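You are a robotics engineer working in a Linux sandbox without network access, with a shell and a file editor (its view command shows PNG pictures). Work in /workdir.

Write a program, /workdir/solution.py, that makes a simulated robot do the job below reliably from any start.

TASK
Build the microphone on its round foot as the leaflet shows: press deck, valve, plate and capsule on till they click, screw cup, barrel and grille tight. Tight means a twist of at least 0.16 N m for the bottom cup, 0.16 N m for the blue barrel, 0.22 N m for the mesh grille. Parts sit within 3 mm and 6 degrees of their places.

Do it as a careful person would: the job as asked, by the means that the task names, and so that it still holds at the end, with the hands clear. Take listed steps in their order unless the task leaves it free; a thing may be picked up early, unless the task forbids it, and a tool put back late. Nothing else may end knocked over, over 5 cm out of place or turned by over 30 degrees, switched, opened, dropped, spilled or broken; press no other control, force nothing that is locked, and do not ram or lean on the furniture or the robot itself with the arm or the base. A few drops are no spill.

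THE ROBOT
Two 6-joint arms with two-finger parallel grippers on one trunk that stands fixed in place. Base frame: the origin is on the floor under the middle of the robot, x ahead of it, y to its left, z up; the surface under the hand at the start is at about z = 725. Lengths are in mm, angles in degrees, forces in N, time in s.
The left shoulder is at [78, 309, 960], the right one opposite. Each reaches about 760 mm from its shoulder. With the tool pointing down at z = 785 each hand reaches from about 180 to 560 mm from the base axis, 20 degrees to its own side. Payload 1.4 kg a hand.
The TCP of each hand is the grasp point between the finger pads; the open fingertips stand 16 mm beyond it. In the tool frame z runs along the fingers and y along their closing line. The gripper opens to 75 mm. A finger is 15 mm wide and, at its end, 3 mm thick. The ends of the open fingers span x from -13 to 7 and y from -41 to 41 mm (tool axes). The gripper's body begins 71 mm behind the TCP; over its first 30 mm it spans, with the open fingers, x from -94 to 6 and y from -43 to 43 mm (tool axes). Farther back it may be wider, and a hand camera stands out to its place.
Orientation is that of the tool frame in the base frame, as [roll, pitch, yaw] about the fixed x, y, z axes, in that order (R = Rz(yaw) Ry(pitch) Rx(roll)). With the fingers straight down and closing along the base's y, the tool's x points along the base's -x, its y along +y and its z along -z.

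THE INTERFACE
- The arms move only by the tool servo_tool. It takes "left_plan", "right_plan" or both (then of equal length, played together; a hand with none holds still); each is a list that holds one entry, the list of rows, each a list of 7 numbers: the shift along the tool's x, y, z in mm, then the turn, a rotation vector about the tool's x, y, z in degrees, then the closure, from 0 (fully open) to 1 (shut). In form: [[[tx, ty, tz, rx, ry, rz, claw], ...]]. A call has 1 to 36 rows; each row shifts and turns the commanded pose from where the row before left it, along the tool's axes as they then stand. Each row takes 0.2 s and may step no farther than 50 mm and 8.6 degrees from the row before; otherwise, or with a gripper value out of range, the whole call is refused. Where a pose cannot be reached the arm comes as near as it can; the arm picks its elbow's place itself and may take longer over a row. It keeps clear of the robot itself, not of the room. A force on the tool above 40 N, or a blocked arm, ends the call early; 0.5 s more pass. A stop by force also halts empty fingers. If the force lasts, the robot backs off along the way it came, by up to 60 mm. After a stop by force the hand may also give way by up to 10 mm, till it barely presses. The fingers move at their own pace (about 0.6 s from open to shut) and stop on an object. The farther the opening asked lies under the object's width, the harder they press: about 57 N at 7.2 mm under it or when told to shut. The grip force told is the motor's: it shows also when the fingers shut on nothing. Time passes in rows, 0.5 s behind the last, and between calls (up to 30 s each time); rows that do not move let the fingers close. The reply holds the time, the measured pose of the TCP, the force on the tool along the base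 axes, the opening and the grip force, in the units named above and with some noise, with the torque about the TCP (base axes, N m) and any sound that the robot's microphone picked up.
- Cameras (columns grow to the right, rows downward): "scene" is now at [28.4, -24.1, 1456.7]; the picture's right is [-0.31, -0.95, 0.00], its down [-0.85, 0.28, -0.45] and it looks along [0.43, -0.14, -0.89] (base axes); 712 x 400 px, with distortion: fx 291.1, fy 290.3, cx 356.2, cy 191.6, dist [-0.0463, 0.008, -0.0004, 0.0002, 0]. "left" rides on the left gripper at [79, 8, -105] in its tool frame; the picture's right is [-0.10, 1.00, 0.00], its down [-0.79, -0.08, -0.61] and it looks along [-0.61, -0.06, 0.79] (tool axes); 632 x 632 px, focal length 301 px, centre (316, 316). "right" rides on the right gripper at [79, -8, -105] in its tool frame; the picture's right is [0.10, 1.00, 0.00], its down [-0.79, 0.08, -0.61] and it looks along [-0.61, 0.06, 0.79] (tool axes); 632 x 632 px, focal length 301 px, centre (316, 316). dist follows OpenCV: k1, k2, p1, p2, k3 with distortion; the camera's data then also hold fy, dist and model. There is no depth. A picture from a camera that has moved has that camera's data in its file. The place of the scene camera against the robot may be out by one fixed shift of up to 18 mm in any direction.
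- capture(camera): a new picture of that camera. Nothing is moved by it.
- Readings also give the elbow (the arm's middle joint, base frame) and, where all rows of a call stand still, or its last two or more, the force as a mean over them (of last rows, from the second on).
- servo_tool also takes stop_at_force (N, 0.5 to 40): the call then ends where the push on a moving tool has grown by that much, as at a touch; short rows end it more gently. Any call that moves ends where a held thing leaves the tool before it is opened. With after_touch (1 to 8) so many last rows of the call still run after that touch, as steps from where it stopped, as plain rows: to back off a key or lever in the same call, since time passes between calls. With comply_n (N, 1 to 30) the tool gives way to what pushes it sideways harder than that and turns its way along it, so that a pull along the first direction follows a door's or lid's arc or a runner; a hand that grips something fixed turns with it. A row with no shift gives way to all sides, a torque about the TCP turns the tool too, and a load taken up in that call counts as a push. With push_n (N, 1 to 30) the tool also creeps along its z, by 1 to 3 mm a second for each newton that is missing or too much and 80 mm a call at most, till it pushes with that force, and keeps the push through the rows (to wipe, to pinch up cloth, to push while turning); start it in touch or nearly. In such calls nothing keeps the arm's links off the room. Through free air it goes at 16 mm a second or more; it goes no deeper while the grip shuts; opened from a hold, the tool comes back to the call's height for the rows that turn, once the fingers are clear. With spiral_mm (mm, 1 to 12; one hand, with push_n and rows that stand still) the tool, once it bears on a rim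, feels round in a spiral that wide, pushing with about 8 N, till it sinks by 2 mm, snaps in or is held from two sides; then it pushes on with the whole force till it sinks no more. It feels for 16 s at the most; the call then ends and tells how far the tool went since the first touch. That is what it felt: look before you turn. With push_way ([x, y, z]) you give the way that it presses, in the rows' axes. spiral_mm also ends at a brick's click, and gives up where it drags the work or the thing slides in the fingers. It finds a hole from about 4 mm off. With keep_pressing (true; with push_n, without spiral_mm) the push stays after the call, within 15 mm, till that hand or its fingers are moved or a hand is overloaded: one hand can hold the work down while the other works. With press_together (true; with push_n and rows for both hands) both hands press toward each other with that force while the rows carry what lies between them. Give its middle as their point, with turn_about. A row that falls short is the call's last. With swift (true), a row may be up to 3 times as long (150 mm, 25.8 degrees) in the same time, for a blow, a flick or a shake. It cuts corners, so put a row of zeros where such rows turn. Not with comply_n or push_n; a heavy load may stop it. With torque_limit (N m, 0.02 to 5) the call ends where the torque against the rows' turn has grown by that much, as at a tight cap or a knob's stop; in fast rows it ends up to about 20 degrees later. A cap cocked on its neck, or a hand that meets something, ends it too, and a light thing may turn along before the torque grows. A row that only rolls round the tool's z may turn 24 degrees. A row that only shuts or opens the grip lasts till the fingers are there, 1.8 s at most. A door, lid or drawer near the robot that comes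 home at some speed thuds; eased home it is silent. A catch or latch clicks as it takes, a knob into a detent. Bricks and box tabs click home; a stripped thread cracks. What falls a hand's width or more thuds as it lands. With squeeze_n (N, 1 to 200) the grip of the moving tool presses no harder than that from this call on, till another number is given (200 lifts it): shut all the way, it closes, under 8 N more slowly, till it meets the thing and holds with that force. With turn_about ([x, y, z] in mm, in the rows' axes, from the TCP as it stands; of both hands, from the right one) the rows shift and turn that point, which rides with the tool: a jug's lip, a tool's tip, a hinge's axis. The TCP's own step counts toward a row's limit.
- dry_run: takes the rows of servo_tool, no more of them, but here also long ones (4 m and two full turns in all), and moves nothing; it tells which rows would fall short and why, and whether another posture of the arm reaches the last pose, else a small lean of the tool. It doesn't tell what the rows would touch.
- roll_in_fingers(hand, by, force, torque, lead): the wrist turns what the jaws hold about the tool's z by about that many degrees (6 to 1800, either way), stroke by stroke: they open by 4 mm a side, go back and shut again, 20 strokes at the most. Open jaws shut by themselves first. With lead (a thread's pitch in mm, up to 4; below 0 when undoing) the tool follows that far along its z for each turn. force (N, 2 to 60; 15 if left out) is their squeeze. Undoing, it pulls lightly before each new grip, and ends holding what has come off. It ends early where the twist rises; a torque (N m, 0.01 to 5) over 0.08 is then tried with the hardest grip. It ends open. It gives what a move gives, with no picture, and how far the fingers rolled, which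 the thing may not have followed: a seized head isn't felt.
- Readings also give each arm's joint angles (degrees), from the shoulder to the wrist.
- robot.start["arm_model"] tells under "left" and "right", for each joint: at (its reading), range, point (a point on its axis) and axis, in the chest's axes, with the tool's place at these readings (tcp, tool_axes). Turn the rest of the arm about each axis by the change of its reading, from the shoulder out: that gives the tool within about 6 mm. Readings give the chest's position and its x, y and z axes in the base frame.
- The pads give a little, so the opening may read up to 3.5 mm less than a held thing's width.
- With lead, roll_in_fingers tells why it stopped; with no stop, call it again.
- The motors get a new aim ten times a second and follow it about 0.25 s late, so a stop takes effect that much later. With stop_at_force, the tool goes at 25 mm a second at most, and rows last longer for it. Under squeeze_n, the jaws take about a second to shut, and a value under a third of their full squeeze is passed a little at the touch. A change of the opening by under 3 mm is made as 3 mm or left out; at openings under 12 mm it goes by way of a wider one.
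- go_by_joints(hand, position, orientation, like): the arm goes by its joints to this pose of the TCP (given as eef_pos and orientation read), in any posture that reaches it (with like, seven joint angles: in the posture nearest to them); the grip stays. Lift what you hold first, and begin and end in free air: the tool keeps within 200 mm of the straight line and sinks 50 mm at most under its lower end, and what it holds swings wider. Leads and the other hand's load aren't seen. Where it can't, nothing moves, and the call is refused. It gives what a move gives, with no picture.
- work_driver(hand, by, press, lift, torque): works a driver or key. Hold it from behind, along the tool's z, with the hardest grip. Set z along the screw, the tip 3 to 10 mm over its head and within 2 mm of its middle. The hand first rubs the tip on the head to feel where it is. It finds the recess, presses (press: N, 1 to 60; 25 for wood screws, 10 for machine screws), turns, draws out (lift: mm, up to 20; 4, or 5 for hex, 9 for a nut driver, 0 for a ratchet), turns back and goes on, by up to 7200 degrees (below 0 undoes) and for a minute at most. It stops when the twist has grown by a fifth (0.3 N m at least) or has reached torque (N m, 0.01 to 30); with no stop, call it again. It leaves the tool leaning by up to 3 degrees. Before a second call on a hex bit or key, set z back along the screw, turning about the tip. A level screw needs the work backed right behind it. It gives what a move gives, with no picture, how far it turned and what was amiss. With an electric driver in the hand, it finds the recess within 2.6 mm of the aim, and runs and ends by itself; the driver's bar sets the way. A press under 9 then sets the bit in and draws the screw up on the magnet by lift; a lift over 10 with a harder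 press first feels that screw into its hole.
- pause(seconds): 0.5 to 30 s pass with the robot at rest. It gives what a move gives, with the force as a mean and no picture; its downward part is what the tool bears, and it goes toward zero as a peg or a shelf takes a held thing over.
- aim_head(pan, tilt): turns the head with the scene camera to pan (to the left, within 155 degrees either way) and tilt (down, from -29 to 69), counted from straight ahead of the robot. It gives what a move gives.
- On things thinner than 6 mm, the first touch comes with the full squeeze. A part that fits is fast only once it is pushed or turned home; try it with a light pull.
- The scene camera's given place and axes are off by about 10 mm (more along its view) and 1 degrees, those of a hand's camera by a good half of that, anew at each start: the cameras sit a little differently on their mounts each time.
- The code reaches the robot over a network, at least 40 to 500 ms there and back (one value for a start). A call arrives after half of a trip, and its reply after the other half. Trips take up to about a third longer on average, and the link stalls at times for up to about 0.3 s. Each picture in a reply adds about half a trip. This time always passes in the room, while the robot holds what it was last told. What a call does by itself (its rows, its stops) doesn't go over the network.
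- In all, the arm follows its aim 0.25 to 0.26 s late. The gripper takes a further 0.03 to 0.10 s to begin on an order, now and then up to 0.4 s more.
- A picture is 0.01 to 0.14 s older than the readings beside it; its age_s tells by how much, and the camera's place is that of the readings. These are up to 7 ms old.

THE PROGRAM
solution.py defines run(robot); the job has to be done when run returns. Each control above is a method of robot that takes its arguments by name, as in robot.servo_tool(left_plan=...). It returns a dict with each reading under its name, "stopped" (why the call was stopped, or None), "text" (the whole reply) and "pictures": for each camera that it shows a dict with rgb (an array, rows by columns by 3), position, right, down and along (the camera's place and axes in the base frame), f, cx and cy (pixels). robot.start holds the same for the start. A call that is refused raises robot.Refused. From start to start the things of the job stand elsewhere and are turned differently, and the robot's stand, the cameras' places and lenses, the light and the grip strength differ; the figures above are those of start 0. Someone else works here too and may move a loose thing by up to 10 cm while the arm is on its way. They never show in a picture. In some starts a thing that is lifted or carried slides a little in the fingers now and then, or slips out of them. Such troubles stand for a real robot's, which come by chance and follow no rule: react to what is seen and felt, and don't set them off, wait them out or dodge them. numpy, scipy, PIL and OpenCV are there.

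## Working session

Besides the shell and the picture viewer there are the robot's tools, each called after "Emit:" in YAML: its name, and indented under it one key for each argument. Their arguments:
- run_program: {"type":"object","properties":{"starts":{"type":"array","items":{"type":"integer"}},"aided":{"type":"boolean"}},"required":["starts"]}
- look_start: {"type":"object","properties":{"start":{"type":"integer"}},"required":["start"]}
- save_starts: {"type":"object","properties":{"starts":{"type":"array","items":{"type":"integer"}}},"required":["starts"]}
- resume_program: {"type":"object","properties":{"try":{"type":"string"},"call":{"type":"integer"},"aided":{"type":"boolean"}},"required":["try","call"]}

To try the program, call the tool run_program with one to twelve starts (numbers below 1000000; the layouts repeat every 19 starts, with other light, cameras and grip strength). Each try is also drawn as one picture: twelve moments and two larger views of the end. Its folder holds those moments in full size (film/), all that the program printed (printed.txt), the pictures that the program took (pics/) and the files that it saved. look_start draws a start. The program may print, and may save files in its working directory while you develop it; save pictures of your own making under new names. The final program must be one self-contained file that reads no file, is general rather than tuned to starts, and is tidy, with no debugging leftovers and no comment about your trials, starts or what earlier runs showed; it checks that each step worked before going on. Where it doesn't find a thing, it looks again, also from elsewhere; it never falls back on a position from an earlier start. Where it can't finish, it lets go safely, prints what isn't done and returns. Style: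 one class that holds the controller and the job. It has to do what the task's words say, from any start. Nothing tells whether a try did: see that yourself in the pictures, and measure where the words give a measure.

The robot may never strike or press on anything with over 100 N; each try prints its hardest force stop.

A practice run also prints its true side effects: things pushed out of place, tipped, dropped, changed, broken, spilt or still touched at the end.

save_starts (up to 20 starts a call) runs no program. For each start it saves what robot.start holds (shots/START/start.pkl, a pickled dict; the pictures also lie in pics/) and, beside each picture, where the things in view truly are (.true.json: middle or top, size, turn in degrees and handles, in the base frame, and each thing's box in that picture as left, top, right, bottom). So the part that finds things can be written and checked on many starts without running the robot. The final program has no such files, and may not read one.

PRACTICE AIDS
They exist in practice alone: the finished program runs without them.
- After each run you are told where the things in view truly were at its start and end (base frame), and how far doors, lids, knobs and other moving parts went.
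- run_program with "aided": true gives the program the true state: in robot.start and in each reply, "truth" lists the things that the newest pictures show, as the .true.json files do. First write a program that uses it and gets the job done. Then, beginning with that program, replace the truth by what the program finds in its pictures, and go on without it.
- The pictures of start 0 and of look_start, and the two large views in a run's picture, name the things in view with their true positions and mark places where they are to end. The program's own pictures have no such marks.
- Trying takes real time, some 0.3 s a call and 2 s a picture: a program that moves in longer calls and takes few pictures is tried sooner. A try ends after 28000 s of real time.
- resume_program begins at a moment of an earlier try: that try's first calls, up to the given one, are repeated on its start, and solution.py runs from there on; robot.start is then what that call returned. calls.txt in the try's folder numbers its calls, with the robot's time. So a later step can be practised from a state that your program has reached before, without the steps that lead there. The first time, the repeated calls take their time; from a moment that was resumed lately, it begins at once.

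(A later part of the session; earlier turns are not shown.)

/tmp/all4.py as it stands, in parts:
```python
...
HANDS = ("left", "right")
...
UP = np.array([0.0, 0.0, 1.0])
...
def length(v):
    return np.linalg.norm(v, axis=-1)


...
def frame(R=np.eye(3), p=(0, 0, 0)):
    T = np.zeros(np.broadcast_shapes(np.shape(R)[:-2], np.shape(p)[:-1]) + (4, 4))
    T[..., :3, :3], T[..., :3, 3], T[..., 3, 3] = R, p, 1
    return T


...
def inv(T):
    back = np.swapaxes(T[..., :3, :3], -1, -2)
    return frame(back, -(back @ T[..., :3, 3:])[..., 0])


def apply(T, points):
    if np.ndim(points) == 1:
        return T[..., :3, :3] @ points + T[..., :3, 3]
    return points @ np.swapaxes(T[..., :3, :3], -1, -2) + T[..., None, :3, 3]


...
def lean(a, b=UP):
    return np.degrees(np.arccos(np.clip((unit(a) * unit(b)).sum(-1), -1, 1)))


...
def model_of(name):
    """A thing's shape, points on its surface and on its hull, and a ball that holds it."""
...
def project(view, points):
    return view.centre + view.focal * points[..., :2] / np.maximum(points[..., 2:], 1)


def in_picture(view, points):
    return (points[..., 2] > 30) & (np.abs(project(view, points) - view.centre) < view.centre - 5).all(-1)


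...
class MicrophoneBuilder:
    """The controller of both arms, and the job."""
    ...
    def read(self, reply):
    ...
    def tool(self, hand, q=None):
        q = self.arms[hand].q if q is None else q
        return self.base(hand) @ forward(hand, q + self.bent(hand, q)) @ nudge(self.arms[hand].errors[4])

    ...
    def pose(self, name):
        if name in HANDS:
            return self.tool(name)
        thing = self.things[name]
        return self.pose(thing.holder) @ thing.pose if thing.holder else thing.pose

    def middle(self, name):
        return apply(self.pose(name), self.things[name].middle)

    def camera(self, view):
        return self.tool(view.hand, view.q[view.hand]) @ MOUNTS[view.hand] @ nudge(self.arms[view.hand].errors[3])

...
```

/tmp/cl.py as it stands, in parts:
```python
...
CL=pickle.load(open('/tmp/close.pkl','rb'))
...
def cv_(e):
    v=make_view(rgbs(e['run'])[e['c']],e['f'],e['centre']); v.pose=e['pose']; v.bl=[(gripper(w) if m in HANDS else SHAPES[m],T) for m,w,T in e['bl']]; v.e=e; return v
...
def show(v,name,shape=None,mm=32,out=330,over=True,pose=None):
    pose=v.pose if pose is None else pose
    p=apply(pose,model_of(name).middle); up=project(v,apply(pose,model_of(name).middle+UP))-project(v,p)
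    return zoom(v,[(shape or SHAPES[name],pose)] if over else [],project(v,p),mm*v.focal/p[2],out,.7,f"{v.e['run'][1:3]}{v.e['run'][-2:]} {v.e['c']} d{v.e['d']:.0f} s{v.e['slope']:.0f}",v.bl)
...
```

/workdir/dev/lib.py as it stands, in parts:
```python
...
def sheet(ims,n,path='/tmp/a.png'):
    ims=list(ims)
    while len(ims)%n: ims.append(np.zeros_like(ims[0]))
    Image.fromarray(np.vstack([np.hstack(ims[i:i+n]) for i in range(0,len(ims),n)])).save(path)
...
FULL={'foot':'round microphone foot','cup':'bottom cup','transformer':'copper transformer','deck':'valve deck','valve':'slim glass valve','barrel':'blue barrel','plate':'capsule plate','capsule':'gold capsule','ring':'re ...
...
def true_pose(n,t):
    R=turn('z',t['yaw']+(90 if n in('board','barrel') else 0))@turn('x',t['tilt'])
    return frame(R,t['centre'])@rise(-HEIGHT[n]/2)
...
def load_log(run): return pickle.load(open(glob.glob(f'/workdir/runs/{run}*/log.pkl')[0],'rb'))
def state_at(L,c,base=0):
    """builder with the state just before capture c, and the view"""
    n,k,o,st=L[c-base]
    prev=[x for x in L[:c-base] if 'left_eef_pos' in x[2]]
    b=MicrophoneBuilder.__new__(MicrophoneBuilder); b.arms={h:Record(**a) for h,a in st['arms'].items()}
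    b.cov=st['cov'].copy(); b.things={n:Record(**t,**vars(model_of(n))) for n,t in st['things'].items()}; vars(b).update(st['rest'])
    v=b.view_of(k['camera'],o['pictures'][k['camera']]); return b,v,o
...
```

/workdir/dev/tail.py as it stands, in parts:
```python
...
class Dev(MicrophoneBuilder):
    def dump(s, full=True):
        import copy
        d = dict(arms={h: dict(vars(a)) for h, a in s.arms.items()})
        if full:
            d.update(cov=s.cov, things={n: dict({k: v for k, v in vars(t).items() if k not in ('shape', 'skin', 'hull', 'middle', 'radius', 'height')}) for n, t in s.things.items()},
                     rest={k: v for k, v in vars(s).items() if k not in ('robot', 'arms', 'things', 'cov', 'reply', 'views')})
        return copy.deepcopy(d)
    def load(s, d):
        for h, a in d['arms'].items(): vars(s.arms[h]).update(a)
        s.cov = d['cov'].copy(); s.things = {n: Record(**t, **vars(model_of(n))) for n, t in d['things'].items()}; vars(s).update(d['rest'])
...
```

```bash
cd /workdir; cat src/r_job.py src/z_run.py; cat dev/tail.py dev/build.py dev/show.sh dev/ed.py
```

```text
    # ------------------------------------------------------------ the job

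    def viewpoints(self, scatter=0):
        """Postures from which the hands' cameras see the whole table between them."""
        points = []
        for hand, side in zip(HANDS, (1, -1)):
            for x, y in SURVEY:
                dx, dy, yaw = self.random.uniform(-scatter, scatter, 3)
                q = inverse(hand, tool_pose(hand, np.add((x + dx, side * y + dy, 890), np.outer([0, 30, 60], UP)), yaw, 15))
                points += [(hand, posture) for posture in q[self.clearance(hand, q, 75) > 15][:1]]
        return points

    def view_from(self, hand, q):
        self.travel(hand, q, 75)
        return self.photograph(hand)

    def survey(self):
        """Finds the board and all things on and before it."""
        views = []
        for scatter in (0, 35, 50):
            views += [self.view_from(*point) for point in self.viewpoints(scatter)]
            for hand in HANDS * (not scatter):
                self.find_fingers([view for view in views if view.hand == hand][1::3])
            if "board" in self.things or self.find_board(views):
                for name in LOOKS:
                    if name not in self.things or self.things[name].lost:
                        self.find(name, views)
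                if not any(self.things[name].lost for name in PARTS):
                    break
        if "board" not in self.things:
            raise RuntimeError("the parts board isn't to be seen")

    def locate(self, name):
        """Seeks a lost part, first from the viewpoints that are nearest to where it was."""
        last = self.middle(name)
        for scatter in (0, 35, 50):
            points, views = self.viewpoints(scatter), []
            points.sort(key=lambda point: length(forward(*point)[:3, 3] - last - [30, 0, 0]))
            for point in points:
                views.append(self.view_from(*point))
                self.observe(views[-1], point[0])
                if len(views) % 3 == 0 and self.find(name, views):
                    return
        raise RuntimeError(f"the {name} isn't to be seen")

    def choose_site(self):
        """A place for the foot that both hands reach, with few parts in the way; gives those parts."""
        sites = np.mgrid[265:311:5, -70:1:10, TABLE_Z:TABLE_Z + 1].reshape(3, -1).T
        sites = sites[apply(inv(self.pose("board")), sites)[:, 0] < -150 - 62 - 18]
        names = list(PARTS)[1:]
        near = np.array([length((sites - self.middle(n))[:, :2]) < WORK_ROOM + self.things[n].radius for n in names])
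        k = (near.sum(0) + length(sites[:, :2] - (285, -30)) / 40).argmin()
        self.site = sites[k]
        return [name for name, close in zip(names, near[:, k]) if close]

    def place_foot(self, name):
        """Carries the foot to the site in one sweep: its weight bends the arm so far that a halt counts as blocked."""
        poses, options = frame(p=self.site) @ spin(np.arange(0, 360, 15)), []
        for pick in self.picks(name, self.pose(name))[:40]:
            costs = self.strain(pick.hand, poses @ pick.grasp, 42, (0, 25, 55), (name,)) + pick.cost
            options.append((costs.min(), pick, poses[costs.argmin()]))
        _, pick, pose = min(options, key=lambda option: option[0])
        hand = pick.hand
        if not self.approach(name, pick):
            raise RuntimeError("the foot has been moved")
        self.pinch(name, pick)
        down = self.joints_for(hand, rise(np.array([30.0, 19, 10, 4, 0, -2, -3, -3])) @ pose @ pick.grasp)
        across = self.route(hand, down[0], self.arms[hand].width)
        self.make_way(hand, np.r_[across, down])
        path = np.r_[[across[0]] * 2, paced(hand, across, 30)[:-1], down]
        self.follow(hand, path, still=2, loads=FOOT_WEIGHT * np.r_[0.35, 0.7, np.ones(len(path) - 5), 0.7, 0.3, 0])
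        self.leave(name, pose, doubt=5)
        if length(self.pose(name)[:2, 3] - self.site[:2]) > 20:
            raise RuntimeError("the foot hasn't got to its place")
        self.fitted.append(name)

    def fetch(self, name, just_aside=False):
        """Takes a part so that it can be fitted, putting it down for a new grasp where need be."""
        for _ in range(8):
            pick, place = self.plan(name, just_aside)
            if self.approach(name, pick):
                self.take(name, pick)
                if place is not None:
                    self.put_down(name, place)
                if place is None or just_aside:
                    return
        raise RuntimeError(f"no hand gets a good hold of the {name}")


    def put_aside(self, name):
        self.fetch(name, just_aside=True)

    def recover(self):
        """Frees the hands after a trouble: a part stays in its fit if it is in, or else goes back where it was."""
        for hand, arm in self.arms.items():
            name = arm.held
            if name == "foot":
                self.leave(name, frame(p=self.site), doubt=10)
            elif name and self.is_in(name):
                self.release(name)
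            elif name:
                self.lean_on(hand, 0)
                if PARTS[name].on in self.fitted and length(self.offset(name)[:2]) < 15:
                    self.line(hand, self.tool_at_seat(name, PARTS[name].over + HEADROOM))
                self.put_down(name, arm.taken_from)
            elif arm.width < 70 and arm.closure == 1:
                self.let_go(hand, 60, 25)

    def persist(self, step, name):
        """Does a step for a part, and tries it afresh after a trouble."""
        troubles = RuntimeError, ValueError, self.robot.Refused
        for _ in range(6):
            try:
                for needed in ("foot", name):
                    if self.things[needed].lost:
                        self.locate(needed)
                return step(name)
            except troubles as trouble:
                print(f"Trouble: {trouble}.")
                with suppress(*troubles):
                    self.recover()
        raise RuntimeError(f"the tries with the {name} are used up")

    def withdraw(self):
        """Lowers and lets go of anything that is still held, and takes both hands clear."""
        for hand, arm in self.arms.items():
            with suppress(RuntimeError, ValueError, self.robot.Refused):
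                if arm.held:
                    thing = self.things[arm.held]
                    room = self.room_at(apply(self.pose(arm.held), thing.skin), limit=300).min()
                    self.line(hand, rise(-room) @ self.tool(hand), step=8)
                    self.let_go(hand, 75)
                self.travel(hand, REST[hand], 75)

    def build(self):
        try:
            self.survey()
            for name in self.choose_site():
                self.persist(self.put_aside, name)
            self.persist(self.place_foot, "foot")
            for name in list(PARTS)[1:]:
                self.persist(self.mount, name)
            print("The microphone is built.")
        except (RuntimeError, ValueError, self.robot.Refused) as trouble:
            print(f"Not done, as {trouble}: {', '.join(name for name in PARTS if name not in self.fitted)}.")
        self.withdraw()


def run(robot):
    MicrophoneBuilder(robot).build()


# ================================================================ development only
import pickle, time, zlib, base64, traceback
np.set_printoptions(precision=2, suppress=True, linewidth=220)
STD = {'stopped', 'text', 'time', 'chest position', 'chest axes', 'head pan, tilt', 'truth', 'pictures', 'taken', 'stops so far'}
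FULL={'foot':'round microphone foot','cup':'bottom cup','transformer':'copper transformer','deck':'valve deck','valve':'slim glass valve','barrel':'blue barrel','plate':'capsule plate','capsule':'gold capsule','ring':'red trim ring','grille':'mesh grille','windscreen':'yellow windscreen','card':'green circuit card','board':'microphone parts board'}
HEIGHT=dict(foot=49,cup=28,transformer=22,deck=30,valve=42,barrel=108,plate=23,capsule=40,ring=9,grille=66,windscreen=54,card=60,board=24)
STATE = None
MAXTROUBLE = 4


class Rec:
    def __init__(s, r):
        s.r = r; s.start = r.start; s.Refused = r.Refused; s.log = [('start', {}, r.start, None)]
        s.truth = {t['name']: t for t in r.start.get('truth', [])}; s.b = None; s.base = 0; s.notes = []; s.marks = {}; s.t = r.start.get('time', 0)
    def n(s): return s.base + len(s.log) - 1
    def __getattr__(s, n):
        def f(**k):
            st = s.b.dump(n == 'capture') if s.b else None
            o = getattr(s.r, n)(**k); s.log.append((n, k, o, st)); s.t = o.get('time', s.t)
            for t in o.get('truth', []): s.truth[t['name']] = t
            ex = {a: b for a, b in o.items() if a not in STD and not a.startswith(('left_', 'right_')) and 'joints allow' not in a}
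            if ex or o['stopped']: print('   !', s.n(), n, o.get('time'), ex or o['stopped'])
            return o
        return f
    def save(s):
        pickle.dump(s.log, open('log.pkl', 'wb')); pickle.dump(s.marks, open('marks.pkl', 'wb'))


class Dev(MicrophoneBuilder):
    def dump(s, full=True):
        import copy
        d = dict(arms={h: dict(vars(a)) for h, a in s.arms.items()})
        if full:
            d.update(cov=s.cov, things={n: dict({k: v for k, v in vars(t).items() if k not in ('shape', 'skin', 'hull', 'middle', 'radius', 'height')}) for n, t in s.things.items()},
                     rest={k: v for k, v in vars(s).items() if k not in ('robot', 'arms', 'things', 'cov', 'reply', 'views')})
        return copy.deepcopy(d)
    def load(s, d):
        for h, a in d['arms'].items(): vars(s.arms[h]).update(a)
        s.cov = d['cov'].copy(); s.things = {n: Record(**t, **vars(model_of(n))) for n, t in d['things'].items()}; vars(s).update(d['rest'])
    def mark(s, tag):
        r = s.robot; r.marks[tag] = dict(s.dump(), call=r.n(), reply={k: v for k, v in s.reply.items() if k not in ('pictures', 'arm_model')}, truth=dict(r.truth))
        print(f'== {tag} call {r.n()} t {r.t}'); s.last_mark = tag
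    def true_pose(s, n):
        t = s.robot.truth[FULL[n]]
        R = turn('z', t['yaw'] + (90 if n == 'board' else 0)) @ turn('x', t['tilt'])
        if n == 'barrel' and t['tilt'] > 60: R = turn('z', t['yaw']) @ turn('y', 90)
        return frame(R, t['centre']) @ rise(-HEIGHT[n] / 2)
    def init_from_truth(s, views):
        off = s.things['board'].pose @ inv(s.true_pose('board'))
        print('board', gap(s.true_pose('board'), s.things['board'].pose)[:3])
        for n in PARTS:
            if FULL[n] not in s.robot.truth: print('NO TRUTH', n); continue
            T = off @ s.true_pose(n)
            s.set_thing(n, T, level_spread(T, UP * HEIGHT[n] / 2, [3, 3, .7], [.5, .5, 3] if T[2, 2] > .99 else 3))
        for v in views:
            s.revisit(v)
            for n in PARTS:
                if n in s.things and length(s.middle(n) - s.camera(v)[:3, 3]) < 380: MicrophoneBuilder.observe(s, v, n, .4)
        for h in HANDS: s.fade_drift(h, 0)
    def tr(s, *names):
        for n in names:
            t = s.robot.truth.get(FULL[n])
            if t: print('   truth', n, t['centre'], 'yaw', t['yaw'], 'tilt', t['tilt'], t['foot_top_z'], {k: v for k, v in t.items() if k not in ('name', 'centre', 'yaw', 'tilt', 'foot_top_z', 'size', 'box')}, '| est', apply(s.pose(n), UP * HEIGHT[n] / 2), 'tilt %.1f' % lean(s.pose(n)[:3, 2]))
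    def rel(s, n, tag=''):
        X = inv(s.seat(n)) @ s.pose(n); h = s.things[n].holder
        print('   rel', tag, n, X[:3, 3], 'tilt', X[:2, 2] / RAD, 't', s.robot.t, *(['F', s.arms[h].force, s.reply[h + '_torque'], 'w', s.arms[h].width] if h in HANDS else []))
    def compare(s, view, name, *a):
        view.last = MicrophoneBuilder.compare(s, view, name, *a); return view.last
    def observe(s, view, name, *a, **k):
        X0 = inv(s.camera(view)) @ s.pose(name) if name not in HANDS else None
        r = MicrophoneBuilder.observe(s, view, name, *a, **k)
        if view.last is not None and hasattr(view, 'notes'):
            d = length(apply(inv(s.camera(view)) @ s.pose(name) - X0, s.things[name].middle)) if X0 is not None else 0
            view.notes.append(f"{name[:5]} {view.last.score:.2f}/{view.last.surprise:.0f}/{d:.1f}{'' if r else '!'}")
        return r
    def mind_slide(s, view, name):
        p = s.things[name].pose; MicrophoneBuilder.mind_slide(s, view, name); d = gap(p, s.things[name].pose)
        if np.abs(d).max() > 1e-6: print('   SLIDE', name, apply(s.things[name].pose - p, s.things[name].middle), d[3:] / RAD)
    def photograph(s, hand):
        v = MicrophoneBuilder.photograph(s, hand); v.notes = s.robot.notes = []; return v
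    def look(s, hand, *names, **k):
        r = MicrophoneBuilder.look(s, hand, *names, **k)
        print('   look', s.robot.n(), hand[0], ' '.join(s.robot.notes)); return r
    def find(s, name, views):
        r = MicrophoneBuilder.find(s, name, views); t = s.robot.truth.get(FULL.get(name))
        s.finds = getattr(s, 'finds', []) + [f"{name[:4]}{s.last_score * 100:.0f}{'' if r else '!'}" + (lambda e: f" E{e:.0f}" if e > 9 else '')(length(apply(s.true_pose('board') @ inv(s.pose('board')), s.middle(name)) - t['centre']) if t and FULL['board'] in s.robot.truth else 0)]
        if name == 'stand' or len(views) < 12: print('   found', ' '.join(s.finds)); s.finds = []
        return r
    def reconsider(s, view, name):
        p, f = s.pose(name), view.found.get(name, 0); r = MicrophoneBuilder.reconsider(s, view, name)
        if r or not f or (s.rival[1] or 0) > f + .07: print('   reconsider', name, r, 'was %.2f' % f, 'rival', np.array(s.rival, float), 'shift', apply(s.pose(name) - p, s.things[name].middle), 'turn %.0f' % lean(p[:3, 2], s.pose(name)[:3, 2]))
        return r
    def check_pins(s, view): r = MicrophoneBuilder.check_pins(s, view); print('   pins %.2f' % s.pins, r); return r
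    def settle(s, hand, T, within, point=np.zeros(3), tries=6, dipping=False):
        n = s.robot.n(); m0 = s.corrections(hand, T, point, dipping)[1]; r = MicrophoneBuilder.settle(s, hand, T, within, point, tries, dipping)
        print(f'   settle {hand[0]} {s.robot.n() - n} calls miss {m0:.2f} -> {s.corrections(hand, T, point, dipping)[1]:.2f}', apply(T - s.tool(hand), point), 't', s.robot.t); return r
    def held(s, tag, hand):
        if s.arms[hand].held in PARTS and s.arms[hand].held != 'foot' and 'foot' in s.fitted: s.rel(s.arms[hand].held, tag)
    def dip(s, hand, *a): r = MicrophoneBuilder.dip(s, hand, *a); s.held('dipped', hand); return r
    def wiggle(s, hand): s.held('pre-wiggle', hand); MicrophoneBuilder.wiggle(s, hand); s.held('wiggled', hand)
    def enter(s, name): MicrophoneBuilder.enter(s, name); s.rel(name, 'entered'); s.mark(name + '_in')
    def lean_on(s, hand, f, *a):
        r = MicrophoneBuilder.lean_on(s, hand, f, *a)
        if f > 5: s.held(f'lean {f}', hand)
        return r
    def stroke_done(s, name, turned):
        a = s.arms[s.things[name].holder]; s.rel(name, f'stroke {turned:.0f} lag {(a.aim - a.motors)[5]:.1f}')
        if name != 'cup' or s.reply['stopped']: s.robot.capture(camera=OTHER[s.things[name].holder]); s.tr(name, 'foot')
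    def bring(s, name): s.tr(name); s.mark(name + '_held'); MicrophoneBuilder.bring(s, name)
    def confirm(s, name): s.mark(name + '_left'); MicrophoneBuilder.confirm(s, name); s.mark(name + '_done')
    def place_foot(s, name): print('site', s.site); MicrophoneBuilder.place_foot(s, name); s.tr('foot'); s.mark('foot')
    def survey(s): MicrophoneBuilder.survey(s); s.mark('surveyed')
    def recover(s):
        e = __import__('sys').exc_info(); print('TROUBLE', s.robot.n(), repr(e[1]), ' < '.join(f'{f.name}:{f.lineno}' for f in traceback.extract_tb(e[2])[::-1][:4])); s.mark(f'trouble{s.robot.n()}')
        s.troubles = getattr(s, 'troubles', 0) + 1
        if s.troubles > MAXTROUBLE: raise KeyError('too many troubles')
        MicrophoneBuilder.recover(s)
    def resume(s):
        if 'foot' not in s.fitted:
            for n in s.choose_site(): s.persist(s.put_aside, n)
            s.persist(s.place_foot, 'foot')
        for n in PARTS:
            if n not in s.fitted: s.persist(s.mount, n)
        s.withdraw(); print('> built', s.robot.t)
    def release(s, name): MicrophoneBuilder.release(s, name); s.rel(name, 'left'); s.tr(name, 'foot')
    def grip(s, hand, *a, **k):
        r = MicrophoneBuilder.grip(s, hand, *a, **k); print('   grip', hand[0], a, r, s.reply[hand + '_gripper_force'], 't', s.robot.t); return r
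    def plan(s, name, *a, **k):
        t = time.process_time(); p, to = MicrophoneBuilder.plan(s, name, *a, **k); X = s.pose(name) @ p.grasp
        print(f'   plan {name} {time.process_time() - t:.1f}s {p.hand} rank {p.kind[1]:.0f} slant {p.slant:.0f} steep {lean(-X[:3, 2]):.0f} open {p.opening:.0f} cost {p.cost:.0f}',
              'fit' if to is None else f'-> {"up" if to[2, 2] > .9 else "LIE"} {to[0, 3]:.0f},{to[1, 3]:.0f}')
        return p, to
    def watch(s, hand, target, *a, **k):
        t = time.process_time(); r = MicrophoneBuilder.watch(s, hand, target, *a, **k); ray = target - apply(s.tool(hand), MOUNTS[hand][:3, 3])
        print(f'   watch {hand} {r} {time.process_time() - t:.1f}s dist {length(ray):.0f} slope {lean(ray) - 90:.0f} bearing {heading(ray):.0f} q', s.arms[hand].q); return r


LINES, real, LOUD, LIMIT = [], print, ('CRASH', 'TROUBLE', '>'), 1200
def run(robot):
    global print
    print = lambda *a, **k: LINES.append(' '.join(map(str, a)))
    robot = Rec(robot)
    try:
        if STATE:
            d = pickle.loads(zlib.decompress(base64.b64decode(STATE)))
            robot.start = dict(d['reply']); robot.base = d['call']; robot.truth = dict(d['truth']); robot.t = d['reply']['time']
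        b = Dev(robot)
        if STATE: b.load(d)
        robot.b = b
        job(b)
    except Exception:
        print('CRASH', ' < '.join(f'{f.name}:{f.lineno}' for f in traceback.extract_tb(__import__('sys').exc_info()[2])[::-1]), repr(__import__('sys').exc_info()[1]))
    finally:
        print('> last mark', list(robot.marks)[-1:]); robot.save(); print = real; open('full.txt', 'w').write('\n'.join(LINES))
        print('\n'.join(l[:200] for l in LINES if l.startswith(LOUD))[-LIMIT:])

"""build.py final | build.py JOBFILE [RUN MARK]"""
import sys,glob,pickle,zlib,base64
src=''.join(open(f).read() for f in sorted(glob.glob('/workdir/src/[a-y]_*.py')))
if sys.argv[1]=='final': src+=open('/workdir/src/z_run.py').read()
else:
    tail=open('/workdir/dev/tail.py').read()
    if len(sys.argv)>2:
        d=pickle.load(open(glob.glob(f'/workdir/runs/{sys.argv[2]}*/marks.pkl')[0],'rb'))[sys.argv[3]]
        tail=tail.replace('STATE = None','STATE = '+repr(base64.b64encode(zlib.compress(pickle.dumps(d))).decode())); print('resume at call',d['call'])
    src+=tail+open(sys.argv[1]).read()
open('/workdir/solution.py','w').write(src); compile(src,'solution.py','exec'); print('built',src.count('\n'),'lines')
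#!/bin/bash
# show.sh RUN FROMMARK [TOMARK] [exclude-regex]
sed -n "/^== $2/,/^== ${3:-NOPE}/p" runs/$1*/full.txt | grep -v "${4:-^   look\|settle\|truth foot}" | sed 's/; the commanded pose is now the measured one//; s/the \(left\|right\) tool went since the first touch/went/; s/stopped in row \([0-9]*\) (\(left\|right\) hand)/row\1/g; s/  */ /g' | cut -c1-${W:-170}
def sub(f,a,b):
    f='/workdir/src/'+f if '/' not in f else f
    s=open(f).read(); assert a in s,(f,a); assert s.count(a)==1,('ambiguous',f,a); open(f,'w').write(s.replace(a,b,1))
def between(f,a,z,b):
    f='/workdir/src/'+f if '/' not in f else f
    s=open(f).read(); i=s.index(a); j=s.index(z,i) if z else len(s); open(f,'w').write(s[:i]+b+s[j:])
```

```bash
cd /workdir; cat dev/lib.py; echo ------; cat /tmp/cl.py; echo ------; cat /tmp/col.py; echo -----; cat /tmp/j_all.py; cat dev/fake.py; ls runs; df -h /workdir /tmp; free -m
```

```text
"""loads the sources into one namespace for offline work"""
import glob,pickle,sys,time
from PIL import Image
_src=''.join(open(_f).read() for _f in sorted(glob.glob('/workdir/src/[a-y]_*.py')))
import os; _p=f'/tmp/all{os.getpid()%7}.py'; open(_p,'w').write(_src); exec(compile(_src,_p,'exec'))
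np.set_printoptions(precision=2, suppress=True, linewidth=200)
def sheet(ims,n,path='/tmp/a.png'):
    ims=list(ims)
    while len(ims)%n: ims.append(np.zeros_like(ims[0]))
    Image.fromarray(np.vstack([np.hstack(ims[i:i+n]) for i in range(0,len(ims),n)])).save(path)
def zoom(v,items,c,r,out=400,gamma=0.7,text='',blockers=()):
    z=out/(2*r); o=np.array(c)-r
    M=np.array([[z,0,(.5-o[0])*z-.5],[0,z,(.5-o[1])*z-.5]])
    im=cv2.warpAffine((255*(v.rgb/255.)**gamma).astype(np.uint8),M,(out,out),flags=cv2.INTER_CUBIC)
    for k,(sh,T) in enumerate(items):
        P,D,W=visible_edges(v,sh,T,[b for j,b in enumerate(items) if j!=k]+list(blockers))
        for u in (project(v,apply(T,P))-o+.5)*z-.5:
            if 0<=u[0]<out-1 and 0<=u[1]<out-1: im[int(u[1]+.5):int(u[1]+.5)+1+(z>3),int(u[0]+.5):int(u[0]+.5)+1+(z>3)]=[(255,0,255),(0,255,0),(0,255,255)][k%3]
    im=np.ascontiguousarray(im[::-1,::-1])
    if text: cv2.putText(im,text,(3,14),0,.45,(0,0,0),3); cv2.putText(im,text,(3,14),0,.45,(255,255,0),1)
    return im
def view_of(pic): return make_view(pic['rgb'],pic['f'],np.array([pic['cx'],pic['cy']])-.5)
def read_pose(r,h): return frame(Rotation.from_euler('xyz',r[h+'_orientation'],degrees=True).as_matrix(),r[h+'_eef_pos'])
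FULL={'foot':'round microphone foot','cup':'bottom cup','transformer':'copper transformer','deck':'valve deck','valve':'slim glass valve','barrel':'blue barrel','plate':'capsule plate','capsule':'gold capsule','ring':'red trim ring','grille':'mesh grille','windscreen':'yellow windscreen','card':'green circuit card','board':'microphone parts board'}
HEIGHT=dict(foot=49,cup=28,transformer=22,deck=30,valve=42,barrel=108,plate=23,capsule=40,ring=9,grille=66,windscreen=54,card=60,board=24)
import json
def truth_of(s):
    d={}
    for c in ['scene','left','right']:
        for t in json.load(open(f'/workdir/shots/{s}/pics/000_{c}.true.json'))['things']: d.setdefault(t['name'],t)
    return {n:d[f] for n,f in FULL.items() if f in d}
def true_pose(n,t):
    R=turn('z',t['yaw']+(90 if n in('board','barrel') else 0))@turn('x',t['tilt'])
    return frame(R,t['centre'])@rise(-HEIGHT[n]/2)
def survey_of(s,cls=None):
    f=sorted(glob.glob(f'/workdir/runs/0[01][0-9]_start{s}/log.pkl')); f=[x for x in f if x.split('/')[-2][:3] in('008','009','010')][0]
    L=pickle.load(open(f,'rb'))
    class R: start=L[0][2]
    b=(cls or MicrophoneBuilder)(R); views=[]; T={}
    for n,k,o,st in L:
        for t in o.get('truth',[]): T[t['name']]=t
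        if n=='capture': views.append(b.view_of(k['camera'],o['pictures'][k['camera']]))
        else: b.read(o)
        if len(views)==8: break
    return b,views,{n:T[f] for n,f in FULL.items() if f in T}
def true_pose2(n,t):
    if n=='barrel' and t['tilt']>60: return frame(turn('z',t['yaw'])@turn('y',90),t['centre'])@rise(-54)
    return true_pose(n,t)
SURV=[s for s in range(19) if glob.glob(f'/workdir/runs/008_start{s}')+glob.glob(f'/workdir/runs/009_start{s}')+glob.glob(f'/workdir/runs/010_start{s}')]
def plot(series,w=300,h=300,title='',lim=None,dots=False):
    im=np.full((h,w,3),255,np.uint8); P=np.vstack(series); lo,hi=(P.min(0),P.max(0)) if lim is None else map(np.array,lim)
    f=lambda p:((np.array(p)-lo)/(hi-lo+1e-9)*[w-20,-(h-20)]+[10,h-10])
    for a in (0,1):
        st=10**np.floor(np.log10((hi-lo)[a]+1e-9)); st=st/2 if (hi-lo)[a]/st<3 else st
        for v in np.arange(np.ceil(lo[a]/st)*st,hi[a]+1e-9,st):
            p0,p1=lo.astype(float).copy(),hi.astype(float).copy(); p0[a]=p1[a]=v
            cv2.line(im,tuple(f(p0).astype(int)),tuple(f(p1).astype(int)),(215,215,215),1); cv2.putText(im,f'{v:g}'[:5],tuple((f(p0)+[1,-1]).astype(int)),0,.3,(90,90,90),1)
    C=[(255,0,0),(0,150,0),(0,0,255),(200,120,0),(200,0,200),(0,170,170),(0,0,0),(130,130,130),(120,60,0),(100,100,255)]
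    for k,s in enumerate(series):
        if dots:
            for p in f(s): cv2.circle(im,tuple(p.astype(int)),2,C[k%10],-1)
        else: cv2.polylines(im,[(f(s)*16).astype(np.int32)],False,C[k%10],1,cv2.LINE_AA,4)
    cv2.putText(im,title,(30,12),0,.42,(0,0,0),1); return im
def load_log(run): return pickle.load(open(glob.glob(f'/workdir/runs/{run}*/log.pkl')[0],'rb'))
def state_at(L,c,base=0):
    """builder with the state just before capture c, and the view"""
    n,k,o,st=L[c-base]
    prev=[x for x in L[:c-base] if 'left_eef_pos' in x[2]]
    b=MicrophoneBuilder.__new__(MicrophoneBuilder); b.arms={h:Record(**a) for h,a in st['arms'].items()}
    b.cov=st['cov'].copy(); b.things={n:Record(**t,**vars(model_of(n))) for n,t in st['things'].items()}; vars(b).update(st['rest'])
    v=b.view_of(k['camera'],o['pictures'][k['camera']]); return b,v,o
def shot(L,c,name,mm=40,out=450,over=(),base=0,dz=0,gamma=.7):
    b,v,o=state_at(L,c,base); back=inv(b.camera(v)); p=apply(back,b.middle(name)+UP*dz)
    return zoom(v,[(b.things[n].shape,back@b.pose(n)) for n in over],project(v,p),mm*v.focal/p[2],out,gamma,text=str(c))
def surveyed(s,cls=None):
    st=pickle.load(open(f'/tmp/surv{s}.pkl','rb')); cls=cls or MicrophoneBuilder
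    b=cls.__new__(cls); b.arms={h:Record(**a) for h,a in st['arms'].items()}; b.cov=st['cov']; b.fitted=[]; b.fallen=set()
    b.things={'board':Record(slot=st['board'][1],pose=st['board'][0],holder=None,lost=False,**vars(model_of('board')))}
    views=[]
    for h,q,rgb,f,c in st['views']:
        v=make_view(rgb,f,c); v.hand,v.q,v.grippers=h,q,{k:gripper(75.) for k in HANDS}; views.append(v)
    return b,views,st['T']
def survey_of(s,cls=None):
    f=sorted(glob.glob(f'/workdir/runs/0[01][0-9]_start{s}/log.pkl')); f=[x for x in f if x.split('/')[-2][:3] in('008','009','010','014')][0]
    L=pickle.load(open(f,'rb'))
    class R: start=L[0][2]
    b=(cls or MicrophoneBuilder)(R); views=[]; T={}
    for n,k,o,st in L:
        for t in o.get('truth',[]): T[t['name']]=t
        if n=='capture': views.append(b.view_of(k['camera'],o['pictures'][k['camera']]))
        else: b.read(o)
        if len(views)==8: break
    return b,views,{n:T[f] for n,f in FULL.items() if f in T}
SURV=list(range(16))+[17]
------
exec(open('/workdir/dev/lib.py').read())
CL=pickle.load(open('/tmp/close.pkl','rb'))
@lru_cache(maxsize=2)
def rgbs(run): return pickle.load(open(f'/tmp/rgb_{run}.pkl','rb'))
def cv_(e):
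    v=make_view(rgbs(e['run'])[e['c']],e['f'],e['centre']); v.pose=e['pose']; v.bl=[(gripper(w) if m in HANDS else SHAPES[m],T) for m,w,T in e['bl']]; v.e=e; return v
def fitv(v,shape,name,s=1.5,a=2.5):
    f=match(v,shape,v.pose,level_spread(np.eye(4),model_of(name).middle,s,a),v.bl); return f
def show(v,name,shape=None,mm=32,out=330,over=True,pose=None):
    pose=v.pose if pose is None else pose
    p=apply(pose,model_of(name).middle); up=project(v,apply(pose,model_of(name).middle+UP))-project(v,p)
    return zoom(v,[(shape or SHAPES[name],pose)] if over else [],project(v,p),mm*v.focal/p[2],out,.7,f"{v.e['run'][1:3]}{v.e['run'][-2:]} {v.e['c']} d{v.e['d']:.0f} s{v.e['slope']:.0f}",v.bl)
def tune(name,make,p,steps,vs,passes=3):
    def ev(p,refit=False):
        sh=make(**p); tot=[]
        for v in vs:
            f=match(v,sh,v.pose,level_spread(np.eye(4),model_of(name).middle,.8,1.5),v.bl,blurs=(1.2,.9,.7))
            if f is None: tot.append(0); continue
            tot.append(f.score)
            if refit: v.pose=v.pose@nudge(f.x)
        return np.mean(tot)
    ev(p,True); best=ev(p)
    for it in range(passes):
        for k,s in steps.items():
            s=s/1.5**it; a,b_=ev({**p,k:p[k]-s}),ev({**p,k:p[k]+s}); cur=a+b_-2*best
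            d=np.clip((a-b_)/(2*cur),-1.5,1.5)*s if cur<0 else np.sign(b_-a)*s*1.5
            n=ev({**p,k:p[k]+d})
            if n>best: p={**p,k:round(p[k]+d,2)}; best=n
        ev(p,True); best=ev(p); print(it,round(best,3),{k:float(x) for k,x in p.items()},flush=True)
    return p
def pick(name,k,n=60):
    es=[e for e in CL[name] if e['run'][:3]!='016']; es.sort(key=lambda e:e['d']); es=es[:n]; return sorted(es[::max(1,len(es)//k)][:k],key=lambda e:e['run'])
def fitted(e,name,shape=None):
    v=cv_(e); f=fitv(v,shape or SHAPES[name],name,3,5)
    if f: v.pose=v.pose@nudge(f.x); v.score=f.score; v.size=f.size
    else: v.score=v.size=0
    return v
------
exec(open('/workdir/dev/lib.py').read())
# collect close views of parts: (rgb crop view, pose in camera, blockers)
out={n:[] for n in ('deck','valve','card','grille','capsule','plate','barrel','rack','ring','windscreen')}
for run in ('019_start19','019_start24','019_start27','019_start31','017_start31','017_start19','017_start24','017_start27','016_start3','016_start8'):
    L=load_log(run)
    for c,(n,k,o,st) in enumerate(L):
        if n!='capture' or not st or 'things' not in st or 'deck' not in st['things']: continue
        for t in st['things'].values(): t.setdefault('lost',False)
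        b,v,o=state_at(L,c)
        back=inv(b.camera(v))
        for name in out:
            if name not in b.things or b.things[name].lost: continue
            p=apply(back,b.middle(name))
            if length(p)<(260 if name in('deck','valve') else 330) and in_picture(v,p) and np.abs(project(v,p)-v.centre).max()<270:
                bl=[(h,b.arms[h].width,back@b.tool(h,v.q[h])) for h in HANDS]+[(m,0,back@b.pose(m)) for m,t in b.things.items() if m not in(name,'board') and not t.lost and length(b.middle(m)-b.middle(name))<110]
                out[name].append(dict(run=run,c=c,f=v.focal,centre=v.centre,pose=back@b.pose(name),bl=bl,holder=b.things[name].holder,d=length(p),hand=v.hand,path=f"/workdir/runs/{run}",slope=lean(inv(back@b.pose(name))[:3,3]-b.things[name].middle)))
    pickle.dump({c:o['pictures'][k['camera']]['rgb'] for c,(n,k,o,st) in enumerate(L) if n=='capture'},open(f'/tmp/rgb_{run}.pkl','wb'))
pickle.dump(out,open('/tmp/close.pkl','wb'))
print({n:len(v) for n,v in out.items()})
-----
def job(b):
    if not STATE: b.survey()
    b.resume()
"""kinematic stand-in that only catches typos and unreachable poses: fake.py START..."""
exec(open('/workdir/dev/lib.py').read())
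class Fake:
    class Refused(Exception): pass
    def __init__(s,n=0):
        s.start=pickle.load(open(f'/workdir/shots/0/start.pkl','rb'))
        s.st={k:v for k,v in s.start.items() if k not in('arm_model','truth','pictures')}; s.T={h:read_pose(s.start,h) for h in HANDS}; s.name='foot'; s.n=0; s.calls=0
    def out(s,dt,**k):
        for h in HANDS:
            T=s.T[h]; s.st[h+'_eef_pos']=list(T[:3,3]); s.st[h+'_orientation']=list(Rotation.from_matrix(T[:3,:3]).as_euler('xyz',degrees=True))
        s.st['time']=round(s.st['time']+dt,1); s.calls+=1; return dict(s.st,**k)
    def servo_tool(s,**k):
        for h in HANDS:
            if h+'_plan' in k:
                rows=k[h+'_plan'][0]; assert 1<=len(rows)<=36
                if 'torque_limit' in k:
                    s.n+=1
                    if s.n%4 in(3,0): return s.out(1,stopped='torque')
                for r in rows:
                    assert length(r[:3])<=50 and length(r[3:6])<=8.6 and 0<=r[6]<=1,r
                    T=s.T[h]@nudge(np.r_[r[:3],np.radians(r[3:6])])
                    if joint_room(inverse(h,T))<-1: print('FAKE: short',inverse(h,T)); return s.out(1,stopped='x')
                    s.T[h]=T
                s.st[h+'_gripper_width']=max(75*(1-r[6]),PARTS[s.name].width if r[6]==1 else 0)
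        return s.out(.2*len(rows)+.7,**({'heard':'snap'} if s.b.arms[h].load<-12 or s.b.arms[OTHER[h]].load<-12 else {}))
    def go_by_joints(s,hand,position,orientation,like):
        s.T[hand]=frame(Rotation.from_euler('xyz',orientation,degrees=True).as_matrix(),position); return s.out(1)
class B(MicrophoneBuilder):
    def lead(s,h,q,w): return np.zeros(6)
    def look(s,hand,*n): return Record(found=dict.fromkeys(s.things,1))
    def sight(s,h,n): return True
    def survey(s):
        _,_,T=surveyed(s.no)
        for n in FULL:
            if n in T: s.set_thing(n,true_pose2(n,T[n]),spread(1,1))
            else: s.set_thing(n,frame(p=(450+len(s.things)*3,-300+40*len(s.things),737)),spread(1,1))
        s.set_thing('rack',s.pose('card'),spread(1,1))
    def pinch(s,name,p): s.robot.name=name; MicrophoneBuilder.pinch(s,name,p)
    def plan(s,name,*a):
        t=time.process_time(); p,to=MicrophoneBuilder.plan(s,name,*a); s.txt.append(f"{name[:4]}:{p.hand[0]}{p.slant:.0f}"+('' if to is None else '^' if to[2,2]>.9 else '_')); return p,to
    def stroke_done(s,name,t):
        if s.robot.n%4==2: s.txt.append(f'({t:.0f})')
    def screw(s,name):
        MicrophoneBuilder.screw(s,name); s.things[name].pose=inv(s.tool(s.things[name].holder))@s.seat(name)
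for no in map(int,sys.argv[1:]):
    f=Fake(); b=f.b=B(f); b.no=no; b.txt=[]; t0=time.time(); b.build(); print(no,' '.join(b.txt),'| sim',f.st['time'],'calls',f.calls,'cpu %.0f'%(time.time()-t0),flush=True)
002_start0
003_start0
004_start0
005_start0
006_start0
007_start0
008_start0
008_start12
008_start3
008_start7
009_start1
009_start10
009_start11
009_start13
009_start14
009_start15
009_start2
009_start4
009_start5
009_start6
009_start8
009_start9
010_start0
010_start13
010_start5
010_start8
011_start16
011_start17
011_start18
012_start16
012_start17
012_start18
013_start16
013_start17
014_start0
014_start12
014_start17
014_start6
015_start0
015_start11
015_start14
015_start5
015_start6
015_start8
016_start3
016_start8
017_start19
017_start24
017_start27
017_start31
018_start31
019_start19
019_start24
019_start27
019_start31
020_start38
020_start41
020_start42
020_start43
020_start46
020_start50
Filesystem      Size  Used Avail Use% Mounted on
/dev/vda        252G  6.6G   75G   9% /
/dev/vda        252G  6.6G   75G   9% /
               total        used        free      shared  buff/cache   available
Mem:            3984         335        2951          13         924        3649
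Swap:              0           0           0
```

```bash
cd /workdir; cp -r src /tmp/src020; ls /tmp/*.pkl | head -40; ls runs/020_start38 runs/020_start38/pics | head -30; OMP_NUM_THREADS=1 python - <<'E'
exec(open('/workdir/dev/lib.py').read())
L=load_log('020_start38')
print(len(L)); 
for c in (1,2,3,4,5): print(L[c][0], list(L[c][2].get('pictures',{}).keys()))
print([c for c,x in enumerate(L) if x[0]=='capture'][:20])
E
```

```text
/tmp/D.pkl
/tmp/DS.pkl
/tmp/close.pkl
/tmp/colours.pkl
/tmp/gt0.pkl
/tmp/gt1.pkl
/tmp/gt10.pkl
/tmp/gt11.pkl
/tmp/gt12.pkl
/tmp/gt13.pkl
/tmp/gt14.pkl
/tmp/gt15.pkl
/tmp/gt17.pkl
/tmp/gt2.pkl
/tmp/gt3.pkl
/tmp/gt4.pkl
/tmp/gt5.pkl
/tmp/gt6.pkl
/tmp/gt7.pkl
/tmp/gt8.pkl
/tmp/gt9.pkl
/tmp/ims0.pkl
/tmp/ims1.pkl
/tmp/ims10.pkl
/tmp/ims11.pkl
/tmp/ims12.pkl
/tmp/ims13.pkl
/tmp/ims14.pkl
/tmp/ims15.pkl
/tmp/ims17.pkl
/tmp/ims2.pkl
/tmp/ims3.pkl
/tmp/ims4.pkl
/tmp/ims5.pkl
/tmp/ims6.pkl
/tmp/ims7.pkl
/tmp/ims8.pkl
/tmp/ims9.pkl
/tmp/log.pkl
/tmp/marks.pkl
runs/020_start38:
calls.txt
film
film.png
full.txt
log.pkl
marks.pkl
pics
printed.txt
solution.py

runs/020_start38/pics:
000_left.json
000_left.png
000_right.json
000_right.png
000_scene.json
000_scene.png
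003_left.json
003_left.png
006_left.json
006_left.png
008_left.json
008_left.png
011_left.json
011_left.png
013_left.json
013_left.png
016_left.json
016_left.png
443
go_by_joints []
servo_tool []
capture ['left']
servo_tool []
capture ['left']
[3, 5, 7, 9, 11, 13, 16, 18, 20, 22, 24, 26, 28, 30, 38, 40, 46, 48, 50, 64]
```

```bash
cd /workdir; cat > /tmp/col2.py <<'E'
exec(open('/workdir/dev/lib.py').read())
out={n:[] for n in ('deck','valve','card','grille','capsule','plate','barrel','rack','ring','windscreen','cup','transformer','foot','stand')}
for run in ('019_start19','019_start24','019_start27','019_start31','020_start38','020_start41','020_start42','020_start46','020_start50'):
    try: L=load_log(run)
    except Exception as e: print(run,e); continue
    for c,(n,k,o,st) in enumerate(L):
        if n!='capture' or not st or 'things' not in st or 'deck' not in st['things']: continue
        for t in st['things'].values(): t.setdefault('lost',False)
        b,v,o=state_at(L,c)
        back=inv(b.camera(v))
        for name in out:
            if name not in b.things: continue
            if b.things[name].lost and name!='windscreen': continue
            p=apply(back,b.middle(name))
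            if length(p)<(260 if name in('deck','valve') else 330) and in_picture(v,p) and np.abs(project(v,p)-v.centre).max()<270:
                bl=[(h,b.arms[h].width,back@b.tool(h,v.q[h])) for h in HANDS]+[(m,0,back@b.pose(m)) for m,t in b.things.items() if m not in(name,'board') and not t.lost and length(b.middle(m)-b.middle(name))<110]
                out[name].append(dict(run=run,c=c,f=v.focal,centre=v.centre,pose=back@b.pose(name),bl=bl,holder=b.things[name].holder,d=length(p),hand=v.hand,path=f"/workdir/runs/{run}",slope=lean(inv(back@b.pose(name))[:3,3]-b.things[name].middle)))
    pickle.dump({c:o['pictures'][k['camera']]['rgb'] for c,(n,k,o,st) in enumerate(L) if n=='capture'},open(f'/tmp/rgb_{run}.pkl','wb'))
    del L
pickle.dump(out,open('/tmp/close.pkl','wb'))
print({n:len(v) for n,v in out.items()})
E
OMP_NUM_THREADS=1 python /tmp/col2.py; cat > /tmp/w1.py <<'E'
exec(open('/tmp/cl.py').read())
es=sorted(CL['windscreen'],key=lambda e:e['d'])[:48:4]; es.sort(key=lambda e:e['run'])
sheet([show(cv_(e),'windscreen',mm=52,out=330,over=False) for e in es],4)
E
OMP_NUM_THREADS=1 python /tmp/w1.py
```

```text
{'deck': 296, 'valve': 317, 'card': 169, 'grille': 204, 'capsule': 184, 'plate': 141, 'barrel': 147, 'rack': 106, 'ring': 53, 'windscreen': 28, 'cup': 442, 'transformer': 421, 'foot': 425, 'stand': 251}
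```

View /tmp/a.png

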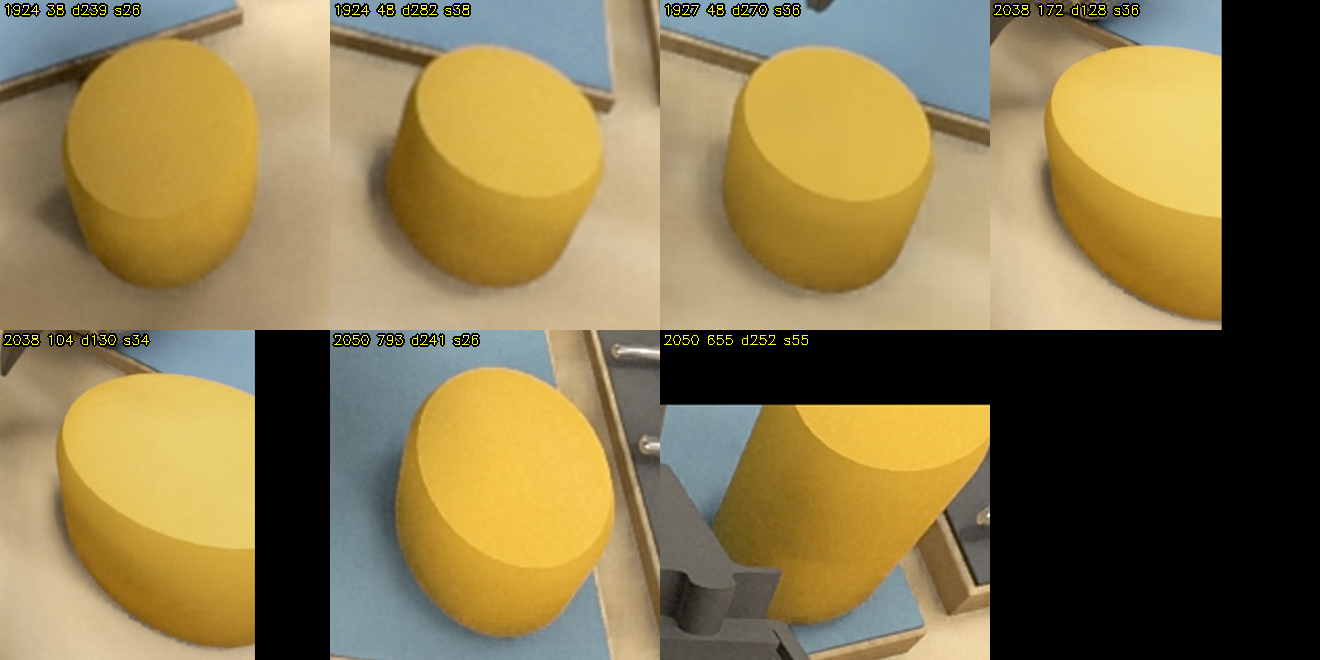

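```bash
cd /workdir; cat > /tmp/w2.py <<'E'
exec(open('/workdir/dev/lib.py').read())
W=[]
for run in ('019_start19','019_start24','019_start27','019_start31','020_start38','020_start41','020_start42','020_start46','020_start50'):
    L=load_log(run); M=pickle.load(open(f'runs/{run}/marks.pkl','rb'))['surveyed']
    b=MicrophoneBuilder.__new__(MicrophoneBuilder); b.arms={h:Record(**a) for h,a in M['arms'].items()}
    b.cov=M['cov'].copy(); b.things={n:Record(**t,**vars(model_of(n))) for n,t in M['things'].items()}; vars(b).update(M['rest'])
    T=M['truth']; tb=true_pose('board',T[FULL['board']])
    # offset from other parts
    offs=[b.middle(n)-apply(true_pose(n,T[FULL[n]]),b.things[n].middle) for n in ('foot','cup','transformer','ring','plate') if FULL[n] in T]
    off=np.median(offs,0); P=frame(p=off)@true_pose('windscreen',T[FULL['windscreen']])
    print(run,off,b.pose('windscreen')[:3,3]-P[:3,3],T[FULL['windscreen']]['centre'])
    for c,(n,k,o,st) in enumerate(L[:M['call']+1]):
        if n!='capture': continue
        pic=o['pictures'][k['camera']]; v=Record(hand=k['camera'],q={h:a['q'] for h,a in st['arms'].items()},focal=pic['f'],centre=np.array([pic['cx'],pic['cy']])-.5)
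        back=inv(b.camera(v)); p=apply(back@P,UP*27)
        if length(p)<330 and in_picture(v,p) and np.abs(project(v,p)-v.centre).max()<250:
            W.append(dict(run=run,c=c,f=v.focal,centre=v.centre,pose=back@P,bl=[(v.hand,75.,back@b.tool(v.hand,v.q[v.hand]))],d=length(p),slope=lean(inv(back@P)[:3,3]-UP*27)))
pickle.dump(W,open('/tmp/W.pkl','wb')); print(len(W))
E
OMP_NUM_THREADS=1 python /tmp/w2.py; cat > /tmp/w3.py <<'E'
exec(open('/tmp/cl.py').read())
W=pickle.load(open('/tmp/W.pkl','rb'))
es=sorted(W,key=lambda e:e['d'])[:24:2]; es.sort(key=lambda e:e['run'])
sheet([show(cv_(e),'windscreen',mm=52,out=330) for e in es],4)
E
OMP_NUM_THREADS=1 python /tmp/w3.py
```

```text
019_start19 [ 0.66 -5.78  0.4 ] [-4.57 -0.9  -0.48] [317.0, -329.0, 752.0]
019_start24 [0.43 1.42 0.4 ] [-4.15 -0.68 -0.4 ] [318.0, -323.0, 752.0]
019_start27 [ 0.96 -1.72  0.17] [ 1.37 -1.67 -0.36] [325.0, -298.0, 752.0]
019_start31 [ 0.94 -4.59  0.4 ] [ 3.24 -4.67 -6.78] [460.0, -335.0, 764.0]
020_start38 [-0.08 -6.01  0.48] [-3.89 -3.65 -1.24] [317.0, -329.0, 752.0]
020_start41 [ 0.79 -0.73  0.12] [-4.09 -2.22 -0.98] [306.0, -249.0, 752.0]
020_start42 [1.72 3.01 0.17] [-0.61 -2.29 -5.58] [410.0, -335.0, 764.0]Traceback (most recent call last):
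  File "/tmp/w2.py", line 4, in <module>
    L=load_log(run); M=pickle.load(open(f'runs/{run}/marks.pkl','rb'))['surveyed']
                       ~~~~~~~~~~~~~~~~~~~~~~~~~~~~~~~~~~~~~~~~~~~~~~~^^^^^^^^^^^^
KeyError: 'surveyed'
Traceback (most recent call last):
  File "/tmp/w3.py", line 2, in <module>
    W=pickle.load(open('/tmp/W.pkl','rb'))
                  ~~~~^^^^^^^^^^^^^^^^^^^
FileNotFoundError: [Errno 2] No such file or directory: '/tmp/W.pkl'
```

```bash
cd /workdir; sed -i "s/,'020_start46','020_start50'):/,'020_start50'):/" /tmp/w2.py; OMP_NUM_THREADS=1 python /tmp/w2.py | tail -2;  OMP_NUM_THREADS=1 python /tmp/w3.py && echo ok
```

```text
020_start50 [ 0.62 -5.16  0.27] [ 0.22 -3.04 -6.36] [460.0, -335.0, 764.0]
26
ok
```

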